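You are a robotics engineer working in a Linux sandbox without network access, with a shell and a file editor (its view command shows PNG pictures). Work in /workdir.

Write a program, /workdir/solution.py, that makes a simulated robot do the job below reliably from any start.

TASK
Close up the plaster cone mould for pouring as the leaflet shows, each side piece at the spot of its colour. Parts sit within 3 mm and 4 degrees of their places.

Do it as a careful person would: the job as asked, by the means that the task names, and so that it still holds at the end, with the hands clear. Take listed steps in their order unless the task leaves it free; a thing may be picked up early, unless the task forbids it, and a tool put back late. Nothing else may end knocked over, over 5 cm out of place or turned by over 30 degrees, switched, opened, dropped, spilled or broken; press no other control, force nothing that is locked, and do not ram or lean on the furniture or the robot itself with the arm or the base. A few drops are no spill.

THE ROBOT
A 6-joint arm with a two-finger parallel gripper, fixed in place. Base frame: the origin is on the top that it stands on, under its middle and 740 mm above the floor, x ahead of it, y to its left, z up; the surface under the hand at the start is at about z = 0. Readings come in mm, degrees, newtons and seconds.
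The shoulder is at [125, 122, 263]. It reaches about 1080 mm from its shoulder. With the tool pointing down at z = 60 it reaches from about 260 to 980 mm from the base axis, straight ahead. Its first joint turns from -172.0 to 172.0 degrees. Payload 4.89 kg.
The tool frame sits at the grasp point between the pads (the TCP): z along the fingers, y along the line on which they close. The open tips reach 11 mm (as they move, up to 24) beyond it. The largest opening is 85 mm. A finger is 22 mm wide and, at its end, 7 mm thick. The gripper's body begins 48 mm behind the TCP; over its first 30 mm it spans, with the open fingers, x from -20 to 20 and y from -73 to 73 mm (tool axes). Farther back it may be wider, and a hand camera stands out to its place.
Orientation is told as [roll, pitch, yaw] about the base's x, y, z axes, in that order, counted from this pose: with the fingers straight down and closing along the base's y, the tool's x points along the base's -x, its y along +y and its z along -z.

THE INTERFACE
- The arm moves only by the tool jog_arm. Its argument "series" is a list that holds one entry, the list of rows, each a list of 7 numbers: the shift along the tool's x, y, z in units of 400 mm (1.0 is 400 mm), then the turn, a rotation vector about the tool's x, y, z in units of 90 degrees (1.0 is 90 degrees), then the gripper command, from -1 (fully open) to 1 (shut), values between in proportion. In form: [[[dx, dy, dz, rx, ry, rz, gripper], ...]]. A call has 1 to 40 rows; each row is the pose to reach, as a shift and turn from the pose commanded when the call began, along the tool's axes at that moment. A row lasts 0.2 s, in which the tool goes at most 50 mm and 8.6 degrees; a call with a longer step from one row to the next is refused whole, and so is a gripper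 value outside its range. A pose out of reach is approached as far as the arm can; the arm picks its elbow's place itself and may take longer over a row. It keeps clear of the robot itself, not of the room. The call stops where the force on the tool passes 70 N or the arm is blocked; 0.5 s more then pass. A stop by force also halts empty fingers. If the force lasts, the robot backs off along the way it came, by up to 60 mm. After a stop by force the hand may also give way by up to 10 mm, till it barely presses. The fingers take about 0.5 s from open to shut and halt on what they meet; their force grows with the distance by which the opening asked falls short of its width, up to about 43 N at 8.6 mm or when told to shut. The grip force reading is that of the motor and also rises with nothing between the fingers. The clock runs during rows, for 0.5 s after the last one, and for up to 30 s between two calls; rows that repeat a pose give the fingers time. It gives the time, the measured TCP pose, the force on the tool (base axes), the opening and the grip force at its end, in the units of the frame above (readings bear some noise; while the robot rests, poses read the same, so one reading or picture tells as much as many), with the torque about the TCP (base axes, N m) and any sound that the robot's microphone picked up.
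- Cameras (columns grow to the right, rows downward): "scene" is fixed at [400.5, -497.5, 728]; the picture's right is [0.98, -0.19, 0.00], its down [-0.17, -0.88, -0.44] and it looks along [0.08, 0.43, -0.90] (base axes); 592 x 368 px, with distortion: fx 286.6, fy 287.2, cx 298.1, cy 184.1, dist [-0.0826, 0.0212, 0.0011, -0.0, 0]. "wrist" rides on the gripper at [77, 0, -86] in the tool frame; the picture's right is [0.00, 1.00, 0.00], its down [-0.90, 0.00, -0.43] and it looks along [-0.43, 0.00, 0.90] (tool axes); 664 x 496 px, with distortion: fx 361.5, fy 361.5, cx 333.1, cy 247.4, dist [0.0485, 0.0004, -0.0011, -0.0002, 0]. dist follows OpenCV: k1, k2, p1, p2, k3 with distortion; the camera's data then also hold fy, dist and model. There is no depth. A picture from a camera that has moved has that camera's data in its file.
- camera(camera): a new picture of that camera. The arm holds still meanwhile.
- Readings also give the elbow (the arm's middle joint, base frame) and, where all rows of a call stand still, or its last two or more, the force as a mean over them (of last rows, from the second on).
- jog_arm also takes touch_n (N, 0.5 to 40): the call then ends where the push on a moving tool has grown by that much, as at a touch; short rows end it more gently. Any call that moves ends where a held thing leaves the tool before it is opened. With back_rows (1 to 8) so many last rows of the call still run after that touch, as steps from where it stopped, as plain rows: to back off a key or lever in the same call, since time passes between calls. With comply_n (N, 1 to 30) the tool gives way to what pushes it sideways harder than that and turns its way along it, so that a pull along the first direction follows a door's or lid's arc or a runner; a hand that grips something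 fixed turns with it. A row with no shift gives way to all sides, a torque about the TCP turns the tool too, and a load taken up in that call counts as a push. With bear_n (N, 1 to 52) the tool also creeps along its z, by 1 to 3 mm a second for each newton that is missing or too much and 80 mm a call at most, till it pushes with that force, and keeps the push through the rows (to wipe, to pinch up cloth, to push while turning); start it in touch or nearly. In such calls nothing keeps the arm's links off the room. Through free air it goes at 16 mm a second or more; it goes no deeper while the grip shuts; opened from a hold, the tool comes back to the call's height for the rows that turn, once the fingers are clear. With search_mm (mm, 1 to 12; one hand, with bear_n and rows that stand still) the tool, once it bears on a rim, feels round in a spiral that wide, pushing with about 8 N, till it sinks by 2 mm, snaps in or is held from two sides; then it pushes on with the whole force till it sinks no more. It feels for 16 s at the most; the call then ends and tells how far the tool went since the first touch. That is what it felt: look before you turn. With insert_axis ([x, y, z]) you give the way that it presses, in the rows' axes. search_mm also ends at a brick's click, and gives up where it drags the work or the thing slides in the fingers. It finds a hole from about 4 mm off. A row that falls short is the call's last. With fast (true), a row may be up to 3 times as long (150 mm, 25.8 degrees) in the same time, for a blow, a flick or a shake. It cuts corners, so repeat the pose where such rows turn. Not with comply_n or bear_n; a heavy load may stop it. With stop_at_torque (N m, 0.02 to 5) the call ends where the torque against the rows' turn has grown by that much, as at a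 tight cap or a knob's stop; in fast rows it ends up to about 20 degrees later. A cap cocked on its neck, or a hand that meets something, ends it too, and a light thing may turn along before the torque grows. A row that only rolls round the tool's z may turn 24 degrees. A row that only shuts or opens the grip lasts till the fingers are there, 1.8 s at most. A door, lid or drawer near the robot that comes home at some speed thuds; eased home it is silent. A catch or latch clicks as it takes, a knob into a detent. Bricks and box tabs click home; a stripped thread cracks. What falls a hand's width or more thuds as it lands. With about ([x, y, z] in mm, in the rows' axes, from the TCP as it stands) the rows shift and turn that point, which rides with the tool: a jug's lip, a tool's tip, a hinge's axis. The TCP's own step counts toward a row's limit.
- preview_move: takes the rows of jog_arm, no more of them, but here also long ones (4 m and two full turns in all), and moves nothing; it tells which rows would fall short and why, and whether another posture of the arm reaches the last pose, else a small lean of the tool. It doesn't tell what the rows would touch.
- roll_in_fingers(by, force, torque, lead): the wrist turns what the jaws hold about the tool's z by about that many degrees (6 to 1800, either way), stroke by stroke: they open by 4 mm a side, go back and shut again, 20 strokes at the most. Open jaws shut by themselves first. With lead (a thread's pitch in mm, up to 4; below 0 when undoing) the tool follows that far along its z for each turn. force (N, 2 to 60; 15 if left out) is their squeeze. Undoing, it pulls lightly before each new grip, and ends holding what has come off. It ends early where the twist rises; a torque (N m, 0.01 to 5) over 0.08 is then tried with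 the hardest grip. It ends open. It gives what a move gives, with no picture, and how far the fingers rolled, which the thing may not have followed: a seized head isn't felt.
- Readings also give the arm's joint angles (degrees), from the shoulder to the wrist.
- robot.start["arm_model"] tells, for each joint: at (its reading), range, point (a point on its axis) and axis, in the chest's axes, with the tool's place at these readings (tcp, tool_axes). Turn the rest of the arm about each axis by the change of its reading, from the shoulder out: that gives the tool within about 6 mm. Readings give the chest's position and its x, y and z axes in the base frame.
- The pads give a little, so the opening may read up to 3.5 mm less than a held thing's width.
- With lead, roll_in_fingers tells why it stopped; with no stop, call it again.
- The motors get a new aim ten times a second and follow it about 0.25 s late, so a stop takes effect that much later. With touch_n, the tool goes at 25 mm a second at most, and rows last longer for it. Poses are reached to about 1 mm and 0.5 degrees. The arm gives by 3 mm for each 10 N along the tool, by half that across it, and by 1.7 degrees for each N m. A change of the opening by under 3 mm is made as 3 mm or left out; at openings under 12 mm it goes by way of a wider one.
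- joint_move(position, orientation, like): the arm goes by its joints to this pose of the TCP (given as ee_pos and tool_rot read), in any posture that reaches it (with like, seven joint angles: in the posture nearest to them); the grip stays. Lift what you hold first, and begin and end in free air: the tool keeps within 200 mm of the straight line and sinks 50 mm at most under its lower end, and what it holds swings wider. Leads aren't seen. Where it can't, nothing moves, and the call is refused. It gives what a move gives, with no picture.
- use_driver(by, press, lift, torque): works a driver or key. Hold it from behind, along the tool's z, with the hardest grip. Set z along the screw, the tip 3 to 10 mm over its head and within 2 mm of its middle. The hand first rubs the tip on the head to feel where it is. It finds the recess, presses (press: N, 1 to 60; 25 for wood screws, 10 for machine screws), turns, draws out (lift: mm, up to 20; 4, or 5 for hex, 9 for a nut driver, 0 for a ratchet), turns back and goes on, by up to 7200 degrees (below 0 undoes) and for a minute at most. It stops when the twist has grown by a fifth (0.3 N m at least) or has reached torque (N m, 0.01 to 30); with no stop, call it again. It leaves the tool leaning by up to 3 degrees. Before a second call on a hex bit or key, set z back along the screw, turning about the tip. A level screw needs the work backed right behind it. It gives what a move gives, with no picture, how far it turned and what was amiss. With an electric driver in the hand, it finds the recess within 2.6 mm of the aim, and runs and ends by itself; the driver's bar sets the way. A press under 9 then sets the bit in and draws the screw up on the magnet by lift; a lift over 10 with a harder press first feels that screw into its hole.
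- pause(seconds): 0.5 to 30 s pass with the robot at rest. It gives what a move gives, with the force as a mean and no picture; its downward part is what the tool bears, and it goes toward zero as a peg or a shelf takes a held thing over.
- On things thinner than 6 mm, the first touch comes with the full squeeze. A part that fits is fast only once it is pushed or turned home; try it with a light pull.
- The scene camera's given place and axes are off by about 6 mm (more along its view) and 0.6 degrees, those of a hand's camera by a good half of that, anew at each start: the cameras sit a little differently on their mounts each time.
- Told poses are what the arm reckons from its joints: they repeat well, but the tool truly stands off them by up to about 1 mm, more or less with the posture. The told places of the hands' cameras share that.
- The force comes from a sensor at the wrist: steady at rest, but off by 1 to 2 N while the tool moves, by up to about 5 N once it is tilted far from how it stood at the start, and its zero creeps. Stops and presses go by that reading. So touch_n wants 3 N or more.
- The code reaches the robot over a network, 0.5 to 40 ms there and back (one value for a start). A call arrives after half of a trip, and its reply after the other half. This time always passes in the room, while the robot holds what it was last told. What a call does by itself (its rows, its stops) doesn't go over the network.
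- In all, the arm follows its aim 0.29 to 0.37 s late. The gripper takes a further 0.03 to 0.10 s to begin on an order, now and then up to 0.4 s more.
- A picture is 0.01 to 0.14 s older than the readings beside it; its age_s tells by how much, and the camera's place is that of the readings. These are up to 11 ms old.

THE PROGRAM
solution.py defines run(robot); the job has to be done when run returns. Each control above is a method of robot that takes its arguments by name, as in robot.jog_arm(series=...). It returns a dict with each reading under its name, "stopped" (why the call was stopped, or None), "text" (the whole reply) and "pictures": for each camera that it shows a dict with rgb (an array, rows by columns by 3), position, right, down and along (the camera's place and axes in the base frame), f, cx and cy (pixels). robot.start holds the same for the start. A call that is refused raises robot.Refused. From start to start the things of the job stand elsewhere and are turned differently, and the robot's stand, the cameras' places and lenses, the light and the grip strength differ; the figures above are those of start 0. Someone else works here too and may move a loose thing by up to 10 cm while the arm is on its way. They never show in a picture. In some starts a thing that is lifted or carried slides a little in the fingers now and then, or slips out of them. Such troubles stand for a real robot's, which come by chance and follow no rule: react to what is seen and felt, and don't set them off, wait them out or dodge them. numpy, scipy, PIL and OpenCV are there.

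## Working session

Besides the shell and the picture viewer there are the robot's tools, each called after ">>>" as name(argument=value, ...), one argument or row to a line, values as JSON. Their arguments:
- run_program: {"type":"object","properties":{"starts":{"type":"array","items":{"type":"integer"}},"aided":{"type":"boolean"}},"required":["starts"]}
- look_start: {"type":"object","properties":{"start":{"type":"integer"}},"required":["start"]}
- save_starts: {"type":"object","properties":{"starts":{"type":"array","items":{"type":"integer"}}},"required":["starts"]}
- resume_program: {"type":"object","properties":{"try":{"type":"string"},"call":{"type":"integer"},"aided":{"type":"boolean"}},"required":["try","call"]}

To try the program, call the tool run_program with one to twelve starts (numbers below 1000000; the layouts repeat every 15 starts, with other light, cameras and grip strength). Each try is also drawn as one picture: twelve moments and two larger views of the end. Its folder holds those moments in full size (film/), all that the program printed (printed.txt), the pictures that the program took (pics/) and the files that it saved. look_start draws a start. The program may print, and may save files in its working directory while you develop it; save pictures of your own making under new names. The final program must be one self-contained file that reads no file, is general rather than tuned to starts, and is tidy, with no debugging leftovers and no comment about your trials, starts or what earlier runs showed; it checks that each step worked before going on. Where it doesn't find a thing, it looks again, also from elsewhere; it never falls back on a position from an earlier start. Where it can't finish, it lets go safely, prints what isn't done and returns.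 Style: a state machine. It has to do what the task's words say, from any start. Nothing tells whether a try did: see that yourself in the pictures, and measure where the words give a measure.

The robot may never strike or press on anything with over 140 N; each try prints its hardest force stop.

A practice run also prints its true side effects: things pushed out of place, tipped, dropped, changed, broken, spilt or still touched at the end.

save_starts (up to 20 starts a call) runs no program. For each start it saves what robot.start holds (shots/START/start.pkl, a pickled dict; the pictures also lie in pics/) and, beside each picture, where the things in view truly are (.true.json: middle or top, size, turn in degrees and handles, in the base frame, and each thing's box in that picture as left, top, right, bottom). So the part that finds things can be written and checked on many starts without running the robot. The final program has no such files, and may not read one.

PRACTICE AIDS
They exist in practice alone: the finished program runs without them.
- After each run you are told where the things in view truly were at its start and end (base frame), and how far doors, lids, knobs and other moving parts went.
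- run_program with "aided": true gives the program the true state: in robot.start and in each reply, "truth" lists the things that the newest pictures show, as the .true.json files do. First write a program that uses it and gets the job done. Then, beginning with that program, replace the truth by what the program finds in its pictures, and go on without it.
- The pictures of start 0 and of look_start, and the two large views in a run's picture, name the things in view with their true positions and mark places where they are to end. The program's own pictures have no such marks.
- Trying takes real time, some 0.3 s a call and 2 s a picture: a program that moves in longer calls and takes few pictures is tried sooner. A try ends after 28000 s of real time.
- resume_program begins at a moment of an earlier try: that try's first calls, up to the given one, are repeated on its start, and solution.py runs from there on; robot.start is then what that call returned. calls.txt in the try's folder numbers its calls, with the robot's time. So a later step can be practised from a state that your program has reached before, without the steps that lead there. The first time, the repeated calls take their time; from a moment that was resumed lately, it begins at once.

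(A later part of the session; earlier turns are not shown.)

```bash
cd /workdir && cat src/30_things.py src/40_hand.py src/45_catalogue.py
```

```text
# ---------------------------------------------------------------- the shapes of the things

WHITE, RED, BLUE, YELLOW, GREEN, SALMON, DARK, GREY, BROWN = range(9)
SPOT_ORDER = (RED, BLUE, YELLOW, GREEN)             # anticlockwise round the foot
SECTORS = (-14, 96, 192, 264, 346)                  # where the side pieces part, degrees


def octagon(half, z):
    short = half * (1.2 * math.sqrt(2) - 1)
    return [turn(Z * 90 * q) @ corner for q in range(4) for corner in ([half, short, z], [short, half, z])]


def cone_radius(z):
    """Radius of the cavity at height z of a side piece."""
    return 6.5 + (z - 16.5) * 0.3516


def foot_mesh():
    mesh = Mesh().box((-84.7, -84.7, 0), (84.7, 84.7, 14), DARK)
    rim = [(68, 14), (68, 36), (53, 36), (50.8, 33), (50.8, 28)]
    mesh.sweep([[[half * x, half * y, z] for half, z in rim]
                for x, y in ((1, -1), (1, 1), (-1, 1), (-1, -1))], WHITE)
    mesh.sweep([[ray * r + Z * z for r, z in ((60 / abs(ray).max(), 27), (60 / abs(ray).max(), 28),
                                              (15.52, 28), (15.52, 20), (0.1, 20), (0.1, 15))]
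                for ray in map(heading, range(0, 360, 9))], WHITE)
    for q, tone in enumerate(SPOT_ORDER):
        mesh.spot(heading(45 + 90 * q) * 85 + Z * 36, Z, 6.75, tone)
    return mesh


def piece_mesh(q):
    first, last = (math.radians(a - 90 * q) for a in SECTORS[q:q + 2])
    gap, steps = 0.35, np.arange(13) / 4
    outer, inner = [], []
    for z, half, radius in ((0, 48, 15.9), (3, 50, 15.9), (16.49, 50, 15.9), (16.5, 50, 0), (50, 50, 0),
                            (50.01, 47, 0), (79.5, 47, 0), (95, 44.35, 0)):
        radius = radius or cone_radius(z)
        corners = np.array([[half, half * math.tan(first) + gap, z], *octagon(half, z)[:2],
                            [half / math.tan(last) + gap, half, z]])
        outer.append(np.stack([np.interp(steps, range(4), c) for c in corners.T], axis=1))
        angles = np.degrees(np.linspace(first + gap / radius, last - gap / radius, 13))
        inner.append([heading(a) * radius + Z * z for a in angles])
    grid = np.array(outer + inner[::-1]).transpose(1, 0, 2) @ turn(Z * 90 * q).T
    outward = heading(45 + 90 * q)
    return (Mesh().sweep(grid, WHITE, full_turn=False)
            .spot(outward * 43.65 + Z * 95, Z, 7.45, SPOT_ORDER[q])
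            .spot(outward * 60 + Z * 28, outward, 9, SPOT_ORDER[q]))


def hoop_mesh():
    wall = [octagon(50.9, 0), octagon(50.9, 18), octagon(47.7, 18), octagon(47.7, 0)]
    return (Mesh().sweep(np.array(wall).transpose(1, 0, 2), GREY)
            .box((50.9, -8, 1.5), (77.7, 8, 18), DARK).box((-77.7, -8, 1.5), (-50.9, 8, 18), DARK))


def insert_mesh():
    return Mesh().lathe([(13, 0), (15, 3), (15, 23.1), (14.1, 24), (6.33, 24), (1, 8), (1, 0)], SALMON)


def cover_mesh():
    return Mesh().lathe([(30, 0), (31, 6), (44, 6), (44, 17), (43, 18), (22, 18), (22, 35), (21, 36),
                         (10, 36), (8.5, 34), (8.5, 0)], WHITE)


def funnel_mesh():
    return Mesh().lathe([(6.2, 0), (7.9, 6), (7.9, 22), (11.3, 24), (28, 52), (29, 62), (25.9, 62),
                         (25.6, 51.5), (4.4, 23), (4.4, 0)], BLUE)


def block_mesh():
    return Mesh().box((-35, -35, 0), (35, 35, 32), BROWN)


def cast_mesh():
    return Mesh().lathe([(33.5, 0), (0.5, 97), (0.1, 97), (0.1, 0)], WHITE)


def leaflet_mesh():
    board = [(-96.5, 4), (-94.8, 3), (55.7, 264), (54, 265)]
    prop = [(-94, 3), (85, 3), (-2, 160), (-4, 160)]
    mesh = Mesh().box((-210, -96, 0), (210, 96.5, 3), GREY)
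    for profile, ends, tone in ((board, (-210, 210), WHITE), (prop, (-127, -125), GREY), (prop, (125, 127), GREY)):
        mesh.sweep([[[x, y, z] for y, z in profile[::-1]] for x in ends], tone, full_turn=False)
    return mesh


def stand_mesh():
    """The robot's own plate and pedestal."""
    return Mesh().box((-115, -216, 70), (152, 135, 100), DARK).lathe([(165, 0), (150, 70), (1, 70), (1, 0)], DARK)


# ---------------------------------------------------------------- the hand and its grips

FULL_OPENING = 85.1
Grip = collections.namedtuple("Grip", "tool width squeeze cost seats")


def tip_reach(opening):
    """How far the fingertips stand beyond the TCP."""
    return math.sqrt(57.5 ** 2 - (opening / 2 - 5.7) ** 2) - 33.2


@functools.lru_cache(maxsize=None)
def finger_mesh(opening):
    """The fingers as they hide things from the camera, with a little to spare."""
    mesh, half, tip = Mesh(), opening / 2, tip_reach(opening)
    for side in (1, -1):
        for wide, low, high, back, front in ((12.5, half - 1, half + 9, tip - 40, tip + 1.5),
                                             (11, half + 7, half + 19, tip - 50, tip - 6),
                                             (21, half - 3, half + 24, -70, tip - 36),
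                                             (21, min(half - 3, 8), 80, -70, tip - 48)):
            low, high = sorted((side * low, side * high))
            mesh.box((-wide, low, back), (wide, high, front), DARK)
    return mesh.finish(50)


@functools.lru_cache(maxsize=None)
def hand_balls(opening):
    """Balls (x, y, z, radius) in the tool frame that cover fingers, gripper and camera."""
    half, tip = opening / 2, tip_reach(opening)
    balls = [(0, 0, -100, 42), (0, 0, -140, 45), (0, 0, -190, 48), (0, 0, -242, 62),
             (85, 0, -108, 38), (45, 0, -115, 30), (0, 0, -70, 25)]
    for side in (1, -1):
        balls += [(x, side * (half + 4), tip - back, 4) for x in (-7, 0, 7) for back in (4, 12, 22, 32)]
        balls += [(0, side * (half + 11), tip - back, 8) for back in (16, 28)]
        balls += [(x, side * (half + 11), tip - 48, 12) for x in (-8, 8)]
        balls += [(0, side * (half / 2 + 32), -58, 21), (0, side * 28, -68, 22)]
    return np.array(balls, float)


def pinches(middle, closing, width, depths, swings, leans=(0,), squeeze=0, cost=0, seats=True):
    """Grips, in a thing's frame, that pinch it at middle along closing with the fingertips a depth
    beyond. The hand comes from above, swung about the closing line and leaning along it."""
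    across = np.cross(closing, -Z)
    grips = []
    for depth, swing, lean, flip in itertools.product(depths, swings, leans, (0, 180)):
        axes = turn(closing * swing) @ turn(across * lean) @ np.array([across, closing, -Z]).T @ turn(Z * flip)
        tool = frame(middle + axes[:, 2] * (depth - tip_reach(width)), axes)
        grips.append(Grip(tool, width, squeeze, cost + 2 * (depths[0] - depth), seats))
    return grips


def round_pinches(z, *shape, **manner):
    return [grip for a in range(0, 180, 15) for grip in pinches(Z * z, heading(a), *shape, **manner)]


def piece_grips(q):
    """Across the wall from the cavity to the outside; or, to stand it up, across a parting face."""
    inner, outer = math.sqrt(cone_radius(62) ** 2 - 10 ** 2), 56.4
    outward = heading(45 + 90 * q)
    grips = pinches(outward * (inner + outer) / 2 + Z * 62, outward, outer - inner, (0,),
                    (0, 6, -6, 12, -12), (0, 5, 10))
    for cut, face in ((SECTORS[q + 1], 90 * q), (SECTORS[q], 90 * q + 90)):
        on_cut = heading(cut) * 26
        width = 50 - on_cut @ heading(face)
        closing = heading(face + ((cut - face) % 180 - 90) / 2)
        for z, cost in ((38, 0), (54, 10)):
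            grips += pinches(on_cut + heading(face) * width / 2 + Z * z, closing, width, (12,),
                             range(-180, 180, 10), cost=cost, seats=False)
    return grips


def hoop_grips():
    """By a lug; or, to move it first, by its wall."""
    grips = []
    for a in (0, 180):
        grips += pinches(heading(a) * 66 + Z * 12, heading(a + 90), 16, (8, 5), (8, 18, 28, 0, -12, -24, -36))
    for a in range(0, 360, 90):
        for along in ((-22, 22) if a % 180 == 0 else (0,)):
            grips += pinches(heading(a) * 49.3 + heading(a + 90) * along + Z * 11, heading(a), 3.2, (7, 3),
                             range(-36, 37, 12), cost=30, seats=False)
    return grips


def insert_grips():
    return (round_pinches(19, 30, (8, 4, 0), (0, 10, -10, 20, -20, 35, -35, 50, -50))
            + round_pinches(10, 30, (5,), range(-180, 180, 20), seats=False))


def cover_grips():
    return (round_pinches(29, 44, (8, 5, 2), (0, 10, -10, 20, -20, 28, -28, 35, -35))
            + round_pinches(-3, 61, (8, 4), range(120, 241, 10), seats=False))


def funnel_grips():
    return (round_pinches(57, 57.5, (11,), (0, 10, -10, 20, -20, 30, -30, 40, -40, 55, -55), squeeze=53)
            + round_pinches(13, 15.8, (5,), range(-180, 180, 15), squeeze=11, seats=False))


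def leaflet_grips():
    down = unit([0, -150.5, -261])
    normal = np.cross(X, down)
    return [Grip(frame([x, 55, 264.5] + down * (30 - tip_reach(2)),
                       np.array([np.cross(side * normal, down), side * normal, down]).T), 2, 0, abs(x) / 10, True)
            for x in (0, -60, 60) for side in (1, -1)]


# ---------------------------------------------------------------- the things

class Thing:
    """A rigid thing. period is the least turn about z that leaves it alike, 0 if it is round;
    cues tells the tones by which it is spotted, with the least area of each in mm2."""

    def __init__(self, name, mesh, period, cues, grips=(), spacing=2.5):
        self.name, self.mesh, self.period = name, mesh.finish(spacing), period
        self.cues, self.grips = cues, grips
        self.pose = None                            # where it is an obstacle
        self.place = None                           # where it was seen last
        self.sure = False

    @property
    def middle(self):
        return carry(self.pose, self.mesh.middle)

    def put(self, pose):
        self.pose, self.sure = pose, True
        self.place = self.middle

    def lose(self):
        self.pose, self.sure = None, False

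    def undersides(self, effort):
        """The directions, in its own frame, that may point down: upright at effort 0, on any face
        that bears it at 1, and any at 2."""
        if effort == 0:
            return [-Z]
        if effort == 1:
            planes, centre = self.mesh.hull.equations, self.mesh.surface.mean(axis=0)
            feet = centre - planes[:, :3] * (planes @ [*centre, 1])[:, None]
            downs = planes[(feet @ planes[:, :3].T + planes[:, 3]).max(axis=1) < 0.3, :3]
        else:
            downs = [heading(137.5 * k) * math.sqrt(1 - z * z) + Z * z for k, z in enumerate(np.linspace(-1, 1, 70))]
        if not self.period:
            downs = [Y * math.hypot(x, y) + Z * z for x, y, z in downs]
        kept = [-Z]
        for down in downs:
            if min(angle_between(down, other) for other in kept) > 8:
                kept.append(down)
        return kept

    def attitudes(self, effort):
        """The orientations in which to look for it."""
        for down in self.undersides(effort):
            axes = rotation_onto(down, -Z)
            girth = length(((self.mesh.corners - self.mesh.middle) @ axes.T)[:, :2]).max()
            period = self.period if abs(down[2]) > 0.999 else self.period or 360
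            steps = math.ceil(math.radians(period) * girth / (8, 8, 14)[effort])
            for yaw in np.linspace(0, period, max(steps, 1), endpoint=False):
                yield turn(Z * yaw) @ axes


class Part(Thing):
    """A part of the mould. seat is the height of its place in the foot's frame; it comes in by
    the stages, offsets from that place."""

    def __init__(self, name, mesh, period, cues, grips, seat, stages):
        super().__init__(name, mesh, period, cues, grips)
        self.seat, self.stages = frame(Z * seat), stages
        self.seated = False


@functools.lru_cache(maxsize=None)
def mould_mesh(foot, *parts):
    """The foot with these parts in their places."""
    mesh = Mesh().join(foot.mesh, frame())
    for part in parts:
        mesh.join(part.mesh, part.seat)
    return mesh.finish(3) if parts else foot.mesh


def mould_parts():
    """The parts in the leaflet's order."""
    pieces = [Part(f"{colour} piece", piece_mesh(q), 360, {SPOT_ORDER[q]: 40, WHITE: 500}, piece_grips(q), 28,
                   [heading(45 + 90 * q) * out + Z * up for out, up in ((28, 18), (5, 12), (0.6, 12))])
              for q, colour in enumerate(("red", "blue", "yellow", "green"))]
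    return [Part("tip insert", insert_mesh(), 0, {SALMON: 200}, insert_grips(), 20, [Z * 28, Z * 12]),
            *pieces,
            Part("hoop", hoop_mesh(), 180, {GREY: 250}, hoop_grips(), 78, [Z * 58, Z * 49]),
            Part("cover", cover_mesh(), 0, {WHITE: 1200}, cover_grips(), 117, [Z * 22, Z * 10]),
            Part("funnel", funnel_mesh(), 0, {BLUE: 600}, funnel_grips(), 130, [Z * 38, Z * 27])]
```

```bash
cd /workdir && cat src/50_view.py src/55_fit.py
```

```text
# ---------------------------------------------------------------- pictures

ANY = (-9, 9)
TONE_RANGES = {                                     # hue, saturation and lightness, against white
    WHITE: ((-180, 180), (0, 0.1), (-0.5, 9)), GREY: ((-180, 180), (0, 0.075), (-1.7, 9)),
    DARK: ((-180, 180), (0, 0.15), (-9, -0.85)), RED: ((-10, 17), (0.62, 9), ANY),
    BLUE: ((-170, -130), (0.35, 9), ANY), YELLOW: ((40, 60), (0.3, 9), ANY), GREEN: ((90, 160), (0.3, 9), ANY),
    SALMON: ((8, 25), (0.38, 1.3), ANY), BROWN: ((15, 32), (0.33, 0.8), (-9, -0.55))}
NEUTRAL_TONES = (WHITE, GREY, DARK)
EDGE_WAYS = 8


class Camera:
    """The wrist camera: its lens, its white, and where it sits on the tool."""

    def __init__(self, picture, tool):
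        self.focal = np.array([picture["f"], picture.get("fy", picture["f"])])
        self.centre = np.array([picture["cx"], picture["cy"]])
        self.size = np.array(picture["rgb"].shape[1::-1])
        matrix = np.array([[self.focal[0], 0, self.centre[0]], [0, self.focal[1], self.centre[1]], [0, 0, 1]])
        self.maps = cv2.initUndistortRectifyMap(matrix, np.array(picture.get("dist", np.zeros(5)), float), None,
                                                matrix, tuple(map(int, self.size)), cv2.CV_32FC1)
        self.whole = np.all([(m >= 1) & (m <= n - 2) for m, n in zip(self.maps, self.size)], axis=0)
        self.told_mount = inverse(tool) @ frame(picture["position"], self.axes_of(picture))
        self.mount = self.told_mount.copy()
        self.white = np.zeros(3)

    @staticmethod
    def axes_of(picture):
        return Rotation.from_matrix(np.array([picture["right"], picture["down"], picture["along"]]).T).as_matrix()

    def learn_white(self, rgb):
        lightness = rgb.min(axis=2)
        white = np.median(rgb[lightness >= np.percentile(lightness, 98.5)], axis=0)
        if white.min() > self.white.min():
            self.white = white


class View:
    """One picture, freed of distortion, with the pose of the tool that took it."""

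    def __init__(self, camera, picture, position, opening):
        self.camera = camera
        self.tool = frame(position, Camera.axes_of(picture) @ camera.told_mount[:3, :3].T)
        self.fingers = finger_mesh(round(min(max(opening, 0), 85)))
        self.rgb = cv2.remap(picture["rgb"], *camera.maps, cv2.INTER_CUBIC, borderMode=cv2.BORDER_REPLICATE)
        self.smooth = cv2.GaussianBlur(self.rgb.astype(np.float32), (0, 0), 0.7)
        camera.learn_white(self.smooth)

    @property
    def pose(self):
        return self.tool @ self.camera.mount

    @property
    def eye(self):
        return self.pose[:3, 3]

    def project(self, points):
        local = carry(inverse(self.pose), points)
        return local[..., :2] / np.maximum(local[..., 2:], 1) * self.camera.focal + self.camera.centre

    def on_level(self, pixels, z):
        """The points at height z that these pixels show."""
        flat = (np.asarray(pixels, float) - self.camera.centre) / self.camera.focal
        rays = np.concatenate([flat, np.ones_like(flat[..., :1])], axis=-1) @ self.pose[:3, :3].T
        return self.eye + rays * (z - self.eye[2]) / np.minimum(rays[..., 2:], -1e-3)

    def pixel_size(self, point):
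        return max(carry(inverse(self.pose), point)[2], 1) / self.camera.focal[0]

    def index(self, points):
        """Rows and columns of the pixels that show points, held within the picture."""
        pixels = np.clip(self.project(points) + 0.5, 0, self.camera.size - 1).astype(int)
        return pixels[..., 1], pixels[..., 0]

    def shows(self, points, others=()):
        """Which points are in the picture and hidden neither by the fingers nor by other things."""
        pixels = self.project(points)
        shown = ((pixels > 4) & (pixels < self.camera.size - 5)).all(axis=1) & self.camera.whole[self.index(points)]
        for mesh, pose in [(self.fingers, self.tool)] + [(t.mesh, t.pose) for t in others]:
            eye, local = carry(inverse(pose), self.eye), carry(inverse(pose), points)
            behind = shown & (length(np.cross(unit(local - eye), mesh.middle - eye)) < mesh.radius)
            if behind.any():
                shown[behind] = ~mesh.hides(eye, local[behind])
        return shown

    def silhouette(self, mesh, pose):
        mask = np.zeros(self.rgb.shape[:2], np.uint8)
        triangles = carry(pose, mesh.triangles)
        triangles = triangles[((triangles - self.eye) @ self.pose[:3, 2] > 10).all(axis=1)]
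        for corners in self.project(triangles).round().astype(np.int32):
            cv2.fillConvexPoly(mask, corners, 1)
        return mask > 0

    def unhidden(self):
        """The pixels that show the room rather than the fingers or nothing."""
        mask = self.camera.whole & ~self.silhouette(self.fingers, self.tool)
        return ndimage.binary_erosion(mask, iterations=2)

    def tones(self):
        """For each tone, the pixels that have it."""
        red, green, blue = np.log((cv2.GaussianBlur(self.smooth, (0, 0), 0.8) + 4) / (self.camera.white + 4)).T
        chroma = (red - (green + blue) / 2 + 0.866j * (green - blue)).T
        measures = np.angle(chroma, deg=True), np.abs(chroma), (red + green + blue).T / 3
        return np.array([np.all([(low <= m) & (m <= high) for m, (low, high) in zip(measures, TONE_RANGES[tone])],
                                axis=0) & self.unhidden for tone in sorted(TONE_RANGES)])

    def signs(self):
        """Maps of how near each pixel is to an edge of each way, and then to each tone."""
        lightness = np.sqrt(64 / (self.smooth.mean(axis=2, keepdims=True) + 8))
        slopes = sum(cv2.Sobel(self.smooth, cv2.CV_32F, *order) * factor
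                     for order, factor in (((1, 0), 1), ((0, 1), 1j))) * lightness / 8
        doubled = (slopes ** 2).sum(axis=2)
        strength = np.abs(doubled) / (np.abs(doubled) + 4 ** 2)
        maps = [strength * np.maximum(np.cos(np.angle(doubled) - 2 * math.pi * k / EDGE_WAYS), 0) ** 3
                for k in range(EDGE_WAYS)]
        maps = [cv2.dilate(m.astype(np.float32), np.ones((3, 3))) for m in maps] + list(self.tones)
        return np.array([np.where(self.unhidden, cv2.GaussianBlur(m.astype(np.float32), (0, 0), 1.3), 0.25)
                         for m in maps], np.float32)

    def edges_across(self, pixels, normals, reach):
        """For each pixel, the offsets and strengths of the four clearest edges that cross its
        normal within reach."""
        steps = np.arange(-reach - 1, reach + 1.01, 0.5)
        along = normals[:, ::-1] * (-1, 1)
        profile = 0
        for aside in (-2, -1, 0, 1, 2):
            at = (pixels + aside * along)[:, None] + steps[:, None] * normals[:, None]
            profile = profile + cv2.remap(self.smooth, at.astype(np.float32), None, cv2.INTER_LINEAR,
                                          borderMode=cv2.BORDER_REPLICATE) / 5
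        slope = length(profile[:, 2:] - profile[:, :-2]) * np.sqrt(64 / (profile.mean(axis=(1, 2))[:, None] + 8))
        before, here, after = slope[:, :-2], slope[:, 1:-1], slope[:, 2:]
        offsets = steps[2:-2] + 0.25 * (before - after) / np.minimum(before - 2 * here + after, -1e-6)
        strengths = np.where((here >= before) & (here > after), here, 0)
        best = np.argsort(-strengths, axis=1)[:, :4]
        return np.take_along_axis(offsets, best, 1), np.take_along_axis(strengths, best, 1)


class Outline:
    """The edges of a thing that one view should show, as pixels with their normals."""

    def __init__(self, view, mesh, pose, others=()):
        edges, weights = mesh.visible_edges(carry(inverse(pose), view.eye))
        shown = view.shows(carry(pose, mesh.points[edges]), others)
        self.share = shown.mean() if len(edges) else 0.0
        self.edges = edges[shown]
        self.points = carry(pose, mesh.points[self.edges])
        self.pixels = view.project(self.points)
        along = view.project(self.points + mesh.tangents[self.edges] @ pose[:3, :3].T) - self.pixels
        self.normals = unit(along)[:, ::-1] * (-1, 1)
        self.weights = np.minimum(length(along), 3) * weights[shown]


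# ---------------------------------------------------------------- fitting shapes to pictures

ON_TABLE = (30, 30, 0.6, 0.15, 0.15, 30)            # how free a pose is: mm along, degrees about x, y, z
LOOSE = (6, 6, 6, 8, 8, 8)
STEADY = (2, 2, 0.5, 0.1, 0.1, 1)
SETTLED = (1.5, 1.5, 0.3, 0.5, 0.5, 2)
MOUNT_PLAY = (4, 4, 4, 0.5, 0.5, 0.5)
NEAR, FAR = (4, 3, 2, 2), (10, 8, 6, 4, 3, 2, 2)    # how far a fit reaches for edges, round by round, in pixels
Match = collections.namedtuple("Match", "score share pose")


def fit(mesh, pose, views, play, reaches, others=(), calibrate=False):
    """Moves a mesh from pose till its edges lie on those in the views, and returns the new pose.
    With calibrate, the camera's mount is fitted along with it."""
    camera = views[0].camera
    stiffness = np.diag(1 / np.array(play + (MOUNT_PLAY if calibrate else (1e-4,) * 6)) ** 2)
    off_mount = inverse(camera.told_mount) @ camera.mount
    moved = np.r_[np.zeros(6), off_mount[:3, 3], rotvec_of(off_mount)] * calibrate
    for reach in reaches:
        pivot = carry(pose, mesh.middle)
        rows, offsets, weights = [], [], []
        for view in views:
            outline = Outline(view, mesh, pose, others)
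            if len(outline.edges) < 5:
                continue
            offset, strength = view.edges_across(outline.pixels, outline.normals, reach)
            local = carry(inverse(view.pose), outline.points)
            across = outline.normals * camera.focal / local[:, 2:]
            pull = np.c_[across, -(across * local[:, :2]).sum(axis=1) / local[:, 2]]
            pull_base = pull @ view.pose[:3, :3].T
            rows.append(np.c_[pull_base, np.radians(np.cross(outline.points - pivot, pull_base)),
                              -pull, -np.radians(np.cross(local, pull))])
            offsets.append(offset)
            weights.append(outline.weights[:, None] / 4 * strength ** 2 / (strength ** 2 + 8 ** 2))
        if not rows:
            break
        rows, offsets, weights = map(np.vstack, (rows, offsets, weights))
        step = np.zeros(12)
        for width in np.geomspace(0.6, 0.2, 8) * reach:
            errors = offsets - (rows @ step)[:, None]
            trust = weights / (1 + (errors / width) ** 2) ** 2
            chosen = trust.argmax(axis=1)[:, None]
            trust, target = (np.take_along_axis(a, chosen, 1)[:, 0] for a in (trust, offsets))
            step = np.linalg.solve(rows.T @ (rows * trust[:, None]) + stiffness,
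                                   rows.T @ (trust * target) - stiffness @ moved)
        moved += step
        pose = frame(pivot + step[:3], turn(step[3:6])) @ frame(-pivot) @ pose
        if calibrate:
            camera.mount = camera.mount @ frame(step[6:9], turn(step[9:]))
    return pose


def match(mesh, pose, view, others=()):
    """Scores a pose by the part of its expected edges that the view does show, less where a colour
    is amiss. share tells how much of the mesh is in sight."""
    outline = Outline(view, mesh, pose, others)
    if len(outline.edges) < 10:
        return Match(0.0, 0.0, pose)
    offset, strength = view.edges_across(outline.pixels, outline.normals, 2)
    found = (strength ** 2 / (strength ** 2 + 4 ** 2) * (np.abs(offset) < 1)).max(axis=1)
    points, tones = mesh.visible_patches(carry(inverse(pose), view.eye))
    shown = view.shows(carry(pose, points), others)
    points, tones = carry(pose, points[shown]), tones[shown]
    fits = view.tones[(tones, *view.index(points))]
    colours = [fits[tones == tone].mean() for tone in set(tones) - set(NEUTRAL_TONES) if (tones == tone).sum() > 12]
    unseen = 0.85 if set(mesh.face_tones) - set(NEUTRAL_TONES) else 1.0
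    colouring = min(1.0, 0.3 + 2 * np.mean(colours)) if colours else unseen
    return Match(np.average(found, weights=outline.weights) * colouring, outline.share, pose)


def stands_on_table(pose):
    return tilt_of(pose) < 2.5 and abs(pose[2, 3]) < 4


def levelled(mesh, pose):
    """The nearest pose upright on the table."""
    axes = rotation_onto(pose[:3, 2], Z) @ pose[:3, :3]
    return frame((carry(pose, mesh.middle) - axes @ mesh.middle) * (1, 1, 0), axes)


def unspun(pose):
    """The pose of a round thing, spun about its own z till its x lies level."""
    z = pose[:3, 2]
    x = unit(np.cross(Z, z)) if 3 < tilt_of(pose) < 177 else pose[:3, 0]
    return frame(pose[:3, 3], np.array([x, np.cross(z, x), z]).T)


def refit(mesh, pose, views, reaches, others=(), play=None):
    """Fits a thing to some views and scores it by all of them. Unless its play is given, a thing
    that stands on the table is held to it."""
    if not views:
        return Match(0.0, 0.0, pose)
    if play is None and stands_on_table(pose):
        pose, play = levelled(mesh, pose), ON_TABLE
    pose = fit(mesh, pose, views, play or LOOSE, reaches, others)
    scores, shares = np.array([match(mesh, pose, view, others)[:2] for view in views]).T
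    return Match(scores @ shares / max(shares.sum(), 1e-9), shares.max(), pose)


def best_shift(mesh, poses, view):
    """Of poses that differ by small shifts alone, the one whose edges and tones the view bears
    out best, with its score."""
    pose = poses[len(poses) // 2]
    eye = carry(inverse(pose), view.eye)
    edges, weights = mesh.visible_edges(eye, 130)
    points = carry(pose, mesh.points[edges])
    along = view.project(points + mesh.tangents[edges] @ pose[:3, :3].T) - view.project(points)
    ways = np.round(np.arctan2(along[:, 0], -along[:, 1]) / math.pi * EDGE_WAYS).astype(int) % EDGE_WAYS
    weights = weights * length(along)
    samples = [(points, ways, 2 * weights / weights.sum())]
    patches, tones = mesh.visible_patches(eye)
    for tone in set(tones):
        points = carry(pose, thinned(patches[tones == tone], 10))
        samples.append((points, np.full(len(points), EDGE_WAYS + tone), np.full(len(points), 0.05)))
    points, signs, weights = map(np.concatenate, zip(*samples))
    shifts = poses[:, None, :3, 3] - pose[:3, 3]
    scores = view.signs[(signs, *view.index(points + shifts))] @ weights / weights.sum()
    return scores.max(), poses[scores.argmax()]
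```

```bash
cd /workdir && cat src/60_world.py src/70_arm.py
```

```text
# ---------------------------------------------------------------- what is known of the table

FOUND, DOUBTFUL = 0.55, 0.42                        # scores above which a match holds, below which it fails
SEEN_IN_HAND, SEEN_IN_MOULD = 0.62, 0.33
WORK_AREA = (0, -330, 0)                            # where the search begins: in front of the leaflet


class Relief:
    """The heights of things over the table, on a grid."""
    CELL, HALF = 3.0, 1200

    def __init__(self, things):
        heights = np.zeros((round(2 * self.HALF / self.CELL),) * 2, np.float32)
        for thing in things:
            points = carry(thing.pose, thing.mesh.surface)
            np.maximum.at(heights, self.index(points), points[:, 2])
        self.heights = cv2.morphologyEx(heights, cv2.MORPH_CLOSE, np.ones((3, 3)))
        self.narrowed = cv2.erode(self.heights, np.ones((3, 3)))

    def index(self, points):
        cells = np.clip(points[..., :2] + self.HALF, 0, 2 * self.HALF - self.CELL) / self.CELL
        return cells[..., 0].astype(int), cells[..., 1].astype(int)

    def widened(self):
        layers = [self.heights]
        for k in range(30):
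            shape = cv2.MORPH_RECT if k % 2 else cv2.MORPH_CROSS
            layers.append(cv2.dilate(layers[-1], cv2.getStructuringElement(shape, (3, 3))))
        return np.array(layers)

    def highest(self, points, within):
        """The greatest height within a distance of each point."""
        layer = np.minimum(np.round(np.divide(within, self.CELL)), len(self.widened) - 1).astype(int)
        return self.widened[(layer, *self.index(points))]

    def rested(self, mesh, axes, middles):
        """The poses in which a mesh, so turned, comes to rest with its middle over these places."""
        points = np.vstack([thinned(mesh.corners, 40), thinned(mesh.surface, 40)]) @ axes.T
        poses = np.repeat(frame(axes=axes)[None], len(middles), axis=0)
        poses[:, :2, 3] = (middles - axes @ mesh.middle)[:, :2]
        under = self.narrowed[self.index(points + poses[:, None, :3, 3])] - points[:, 2]
        poses[:, 2, 3] = np.maximum(under.max(axis=1), -(mesh.corners @ axes[2]).min())
        return poses


class World:
    """The things with their poses; finds them in views and tells distances to them."""

    def __init__(self):
        self.stand = Thing("robot's stand", stand_mesh(), 360, {}, spacing=5)
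        self.stand.put(frame())
        self.leaflet = Thing("leaflet", leaflet_mesh(), 360, {}, leaflet_grips(), spacing=4)
        self.foot = Thing("foot", foot_mesh(), 360, {WHITE: 8000})
        self.parts = mould_parts()
        self.clutter = [Thing("block", block_mesh(), 90, {BROWN: 2000}),
                        *(Thing("plaster cone", cast_mesh(), 0, {WHITE: 800}) for _ in range(2))]
        self.things = [self.stand, self.leaflet, self.foot, *self.parts, *self.clutter]
        self.footings = [np.zeros(2)]

    @property
    def mould(self):
        return [self.foot] + [part for part in self.parts if part.seated]

    def besides(self, *excepted):
        return [t for t in self.things if t.pose is not None and t not in excepted]

    def screens(self, thing):
        """The things that may hide this one."""
        return [t for t in self.besides(*(self.mould if thing is self.foot else [thing])) if t.sure]

    def shape_of(self, thing):
        """The mesh by which a thing is known in pictures: the foot's includes the parts on it."""
        return mould_mesh(*self.mould) if thing is self.foot else thing.mesh

    def measure(self, thing, views, reaches=FAR, play=None, guess=None):
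        """The match of a thing to some views, fitted from its known pose or from a guess."""
        return refit(self.shape_of(thing), thing.pose if guess is None else guess, views, reaches,
                     self.screens(thing), play)

    def put(self, thing, pose):
        if thing is self.foot:
            for part in self.mould[1:]:
                part.put(pose @ inverse(thing.pose) @ part.pose)
        thing.put(pose)

    def clearance(self, balls, things):
        """The least gap between balls (x, y, z, radius) and things, up to 40."""
        gap = 40.0
        for thing in things:
            near = balls[length(balls[:, :3] - thing.middle) < thing.mesh.radius + balls[:, 3] + gap]
            if len(near):
                distances = thing.mesh.tree.query(carry(inverse(thing.pose), near[:, :3]),
                                                  distance_upper_bound=near[:, 3].max() + max(gap, 0))[0]
                gap = min(gap, (distances - near[:, 3]).min())
        return gap

    def outside(self):
        """A function that tells how far points lie outside the part of the table on which things
        have been seen to stand."""
        sides = ConvexHull(self.footings, qhull_options="QJ").equations
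        return lambda points: (points[..., :2] @ sides[:, :2].T + sides[:, 2]).max(axis=-1)

    def is_over_bare_table(self, thing, pose):
        return Relief(self.besides(thing)).highest(carry(pose, thing.mesh.surface), 3).max() == 0

    def error_of(self, part):
        """How far a part is from its place in the mould, in mm and in degrees."""
        off = inverse(self.foot.pose @ part.seat) @ part.pose
        yaw = (bearing(off[:3, 0]) + part.period / 2) % part.period - part.period / 2 if part.period else 0
        return np.array([length(carry(off, part.mesh.middle) - part.mesh.middle), math.hypot(yaw, tilt_of(off))])

    def seeds(self, thing, view):
        """The pixels in the middle of those patches of a thing's tones that nothing else explains."""
        for tone, least in thing.cues.items():
            mask = view.tones[tone].copy()
            for other in self.screens(thing) if tone in NEUTRAL_TONES else [self.leaflet] * self.leaflet.sure:
                mask &= cv2.dilate(view.silhouette(other.mesh, other.pose).astype(np.uint8), np.ones((5, 5))) == 0
            mask = cv2.morphologyEx(mask.astype(np.uint8), cv2.MORPH_CLOSE, np.ones((3, 3)))
            _, _, stats, middles = cv2.connectedComponentsWithStats(mask)
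            for area, pixel in zip(stats[1:, cv2.CC_STAT_AREA], middles[1:]):
                point = view.on_level(pixel, thing.mesh.middle[2])
                scale = view.pixel_size(point)
                if scale < 2.2 and least < area * scale ** 2 < 5 * thing.mesh.radius ** 2:
                    yield pixel

    def search(self, thing, view, effort, hints=()):
        """The best match for a thing anywhere in a view, also round the points given as hints."""
        others, mesh = self.screens(thing), self.shape_of(thing)
        relief = Relief([t for t in others if t not in (self.stand, self.leaflet)])
        offsets = disc_grid(min(mesh.radius, 50), 3.5)
        trials = []
        for pixel in [*self.seeds(thing, view), *map(view.project, hints)]:
            for axes in thing.attitudes(effort):
                middle = view.on_level(pixel, mesh.middle[2])
                middle = view.on_level(pixel, carry(relief.rested(mesh, axes, middle[None])[0], mesh.middle)[2])
                trials.append(best_shift(mesh, relief.rested(mesh, axes, middle + offsets), view))
        trials.sort(key=lambda trial: -trial[0])
        matches = [refit(mesh, pose, [view], (6, 5, 4, 3, 2, 2), others) for _, pose in trials[:(5, 10, 25)[effort]]]
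        return max((m for m in matches if m.share > 0.75), key=lambda m: m.score, default=Match(0, 0, None))

    def find(self, thing, view, effort=0, hints=()):
        """Searches a view and notes the thing's pose if it is there."""
        best = self.search(thing, view, effort, hints)
        if best.score > FOUND:
            self.put(thing, best.pose)
            if stands_on_table(best.pose):
                self.footings.append(thing.middle[:2])
        return best.score > FOUND

    def find_leaflet(self, views):
        """Takes each straight side of a large white patch in turn for the board's top or bottom edge."""
        mesh, poses = self.leaflet.mesh, []
        for view in views:
            for outline in cv2.findContours(view.tones[WHITE].astype(np.uint8), cv2.RETR_EXTERNAL,
                                            cv2.CHAIN_APPROX_SIMPLE)[0]:
                if cv2.contourArea(outline) < 3000:
                    continue
                corners = cv2.approxPolyDP(cv2.convexHull(outline), 2, True)[:, 0]
                for side, (y, z) in itertools.product(zip(corners, np.roll(corners, -1, axis=0)),
                                                      ((55, 264.5), (-96.5, 4))):
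                    a, b = view.on_level(side, z)
                    for (end, other), x in itertools.product(((a, b), (b, a)), (-210, 210)):
                        axes = turn(Z * bearing((end - other) * x))
                        if 100 < length(a - b) < 450:
                            poses.append(frame(end - axes @ [x, y, z], axes))

        def support(pose):
            return sum((m.score - 0.25) * m.share for m in (match(mesh, pose, view) for view in views))

        def rough_support(pose):
            return sum(best_shift(mesh, pose[None], view)[0] for view in views)

        poses = [fit(mesh, pose, views, ON_TABLE, FAR) for pose in sorted(poses, key=rough_support)[-6:]]
        best = max(poses, key=support, default=None)
        if best is not None and support(best) > 0.2:
            self.leaflet.put(fit(mesh, best, views, ON_TABLE, FAR, calibrate=True))
            self.footings += [carry(self.leaflet.pose, (x, -60, 0))[:2] for x in (-200, 200)]
        return self.leaflet.sure

    def review(self, view, *excepted):
        """Checks the things that a view shows well, and looks for those that aren't where they were.
        Tells whether any has moved."""
        moved = False
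        for thing in self.besides(self.stand, self.leaflet, *self.mould[1:], *excepted):
            before = thing.middle
            seen = match(self.shape_of(thing), thing.pose, view, self.screens(thing))
            if seen.share < 0.7 or view.pixel_size(before) > 1.8 or thing.sure and seen.score > FOUND:
                continue
            seen = self.measure(thing, [view])
            if seen.score > FOUND:
                self.put(thing, seen.pose)
            elif seen.score < DOUBTFUL:
                thing.sure = False
                self.find(thing, view)
            moved |= length(thing.middle - before) > 8
        return moved

# ---------------------------------------------------------------- the arm

UPPER_ARM, FOREARM, SIDE_STEP, WRIST_LINK, HAND_LENGTH = 425.0, 392.0, 134.0, 100.0, 242.0
HOUSING_OFFSET, HOUSING_RADIUS = 145.0, 70.0
POSTURE_LIMITS = np.array([(-109, 150), (150, 1000), (-200, 800), (-40, 70), (-55, 55), (-168, 168)]).T
TOOL_DOWN = np.diag([-1.0, 1.0, -1.0])


class Halted(Exception):
    """A step could not be carried through."""


def straight(start, goal, spacing=8.0):
    """Poses on the straight line between two poses, without the first."""
    shift, spin = goal[:3, 3] - start[:3, 3], rotvec_of(goal @ inverse(start))
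    n = math.ceil(max(length(shift) / spacing, length(spin) / spacing * 3, 1))
    return [frame(start[:3, 3] + shift * k / n, turn(spin * k / n) @ start[:3, :3]) for k in range(1, n + 1)]


class Arm:
    """Kinematics and moves. A posture is the swing of the first joint, the wrist's reach and
    height from the shoulder, and the hand's pitch, sideways tilt and roll."""

    def __init__(self, robot):
        self.robot = robot
        self.shoulder = np.add(robot.start["chest position"], robot.start["arm_model"]["point"][0])
        self.read(robot.start)
        self.asked_opening = FULL_OPENING
        self.camera = Camera(robot.start["pictures"]["wrist"], self.tool)

    def read(self, reply):
        axes = Rotation.from_euler("xyz", reply["tool_rot"], degrees=True).as_matrix() @ TOOL_DOWN
        self.tool = frame(reply["ee_pos"], axes)
        self.opening = reply["grip_width"]
        self.stopped = reply.get("stopped")

    def look(self):
        picture = self.robot.camera(camera="wrist")["pictures"]["wrist"]
        return View(self.camera, picture, self.tool[:3, 3], self.opening)

    def posture_of(self, tool):
        x, _, z = tool[:3, :3].T
        wrist = tool[:3, 3] - HAND_LENGTH * z - self.shoulder
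        swing = bearing(wrist) - math.degrees(math.asin(SIDE_STEP / max(math.hypot(*wrist[:2]), SIDE_STEP)))
        out, left = heading(swing), heading(swing + 90)
        pitch = math.atan2(z @ out, -z[2])
        link = out * math.cos(pitch) + Z * math.sin(pitch)
        angles = pitch, math.asin(max(-1, min(1, z @ left))), math.atan2(tool[:3, 1] @ link, -link @ x)
        return np.array([swing, wrist @ out, wrist[2], *np.degrees(angles)])

    def tool_at(self, posture):
        swing, reach, height, pitch, tilt, roll = posture
        axes = turn(Z * swing) @ turn(-Y * pitch) @ turn(X * tilt) @ TOOL_DOWN @ turn(Z * roll)
        wrist = self.shoulder + heading(swing) * reach + heading(swing + 90) * SIDE_STEP + Z * height
        return frame(wrist + HAND_LENGTH * axes[:, 2], axes)

    def links(self, tool):
        """Balls (x, y, z, radius) that cover the arm, or None if the pose is out of reach."""
        posture = self.posture_of(tool)
        swing, reach, height, pitch = posture[:4]
        wrist = np.array([reach, 0, height]) - WRIST_LINK * heading(pitch)[[0, 2, 1]]
        span = length(wrist)
        cramped = (wrist[0] < np.interp(wrist[2], (-100, 0, 80, 200), (180, 170, 140, 85))
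                   or height < 350 and reach < 240 - 1.3 * pitch)
        if cramped or not 200 < span < 808 or (posture != np.clip(posture, *POSTURE_LIMITS)).any():
            return None
        rise = math.acos((UPPER_ARM ** 2 + span ** 2 - FOREARM ** 2) / (2 * UPPER_ARM * span))
        elbow = turn(-Y * math.degrees(rise)) @ wrist * UPPER_ARM / span
        parts = np.arange(1, 9)[:, None] / 8
        middles = np.vstack([Y * HOUSING_OFFSET, wrist + Y * 30, wrist + Y * SIDE_STEP,
                             elbow * parts + Y * 138, wrist + (elbow - wrist) * parts])
        return np.c_[carry(frame(self.shoulder, turn(Z * swing)), middles),
                     [HOUSING_RADIUS, 62, 62] + [60] * 8 + [52] * 8]

    def swept(self, start, goal):
        """Poses between two poses, even in posture, without the first."""
        first, last = self.posture_of(start), self.posture_of(goal)
        change = np.abs(last - first)
        way = math.radians(change[0]) * (max(first[1], last[1]) + 150) + change[1] + change[2]
        n = math.ceil(max(way / 8, (change[0] + change[3:].sum()) / 2, 1))
        return [self.tool_at(first + (last - first) * k / n) for k in range(1, n + 1)]

    def run_along(self, path, pace, rest=0, **options):
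        """Runs along closely spaced poses, by pace mm a row at most, and rests for some rows at
        the end. Tells whether it ran without a stop."""
        path = list(path)
        while path:
            here, rows, last, ahead = inverse(self.tool), [], np.zeros(6), np.zeros(6)
            while path and len(rows) < 38 - rest and length(ahead[3:]) < 150:
                step = here @ path.pop(0)
                row = np.r_[step[:3, 3], rotvec_of(step)]
                if length((row - last)[:3]) > pace or length((row - last)[3:]) > min(8.3, pace / 3 + 2):
                    rows, last = rows + [ahead], ahead
                ahead = row
            rows += [ahead] * (1 if path else 1 + rest)
            grip = 1 - 2 * self.asked_opening / FULL_OPENING
            series = [[*(row[:3] / 400).tolist(), *(row[3:] / 90).tolist(), grip] for row in rows]
            try:
                self.read(self.robot.jog_arm(series=[series], **options))
            except self.robot.Refused as refusal:
                raise Halted(f"a move was refused: {refusal}") from refusal
            if self.stopped:
                return False
        return True

    def follow(self, path, pace=40.0):
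        if not self.run_along(path, pace):
            raise Halted(self.stopped)
        if length((path[-1] - self.tool)[:3, 3]) > 8 or length(rotvec_of(path[-1] @ inverse(self.tool))) > 4:
            raise Halted("the arm fell short of its goal")

    def go(self, goal, pace=40.0):
        self.follow(straight(self.tool, goal, min(pace / 2, 8)), pace)

    def feel(self, goal, touch, pace=4.0):
        """Goes straight towards goal till it touches something; tells whether it got there."""
        return self.run_along(straight(self.tool, goal, pace / 2), pace, touch_n=touch)

    def settle(self, goal, within=0.3):
        """Goes to goal, and again while the joints' friction leaves it aside of it."""
        for _ in range(4):
            self.go(goal, 12)
            if length((goal - self.tool)[:2, 3]) < within:
                break

    def set_fingers(self, opening):
        self.asked_opening = float(np.clip(opening, 0, FULL_OPENING))
        self.run_along([self.tool], 10, rest=2)
```

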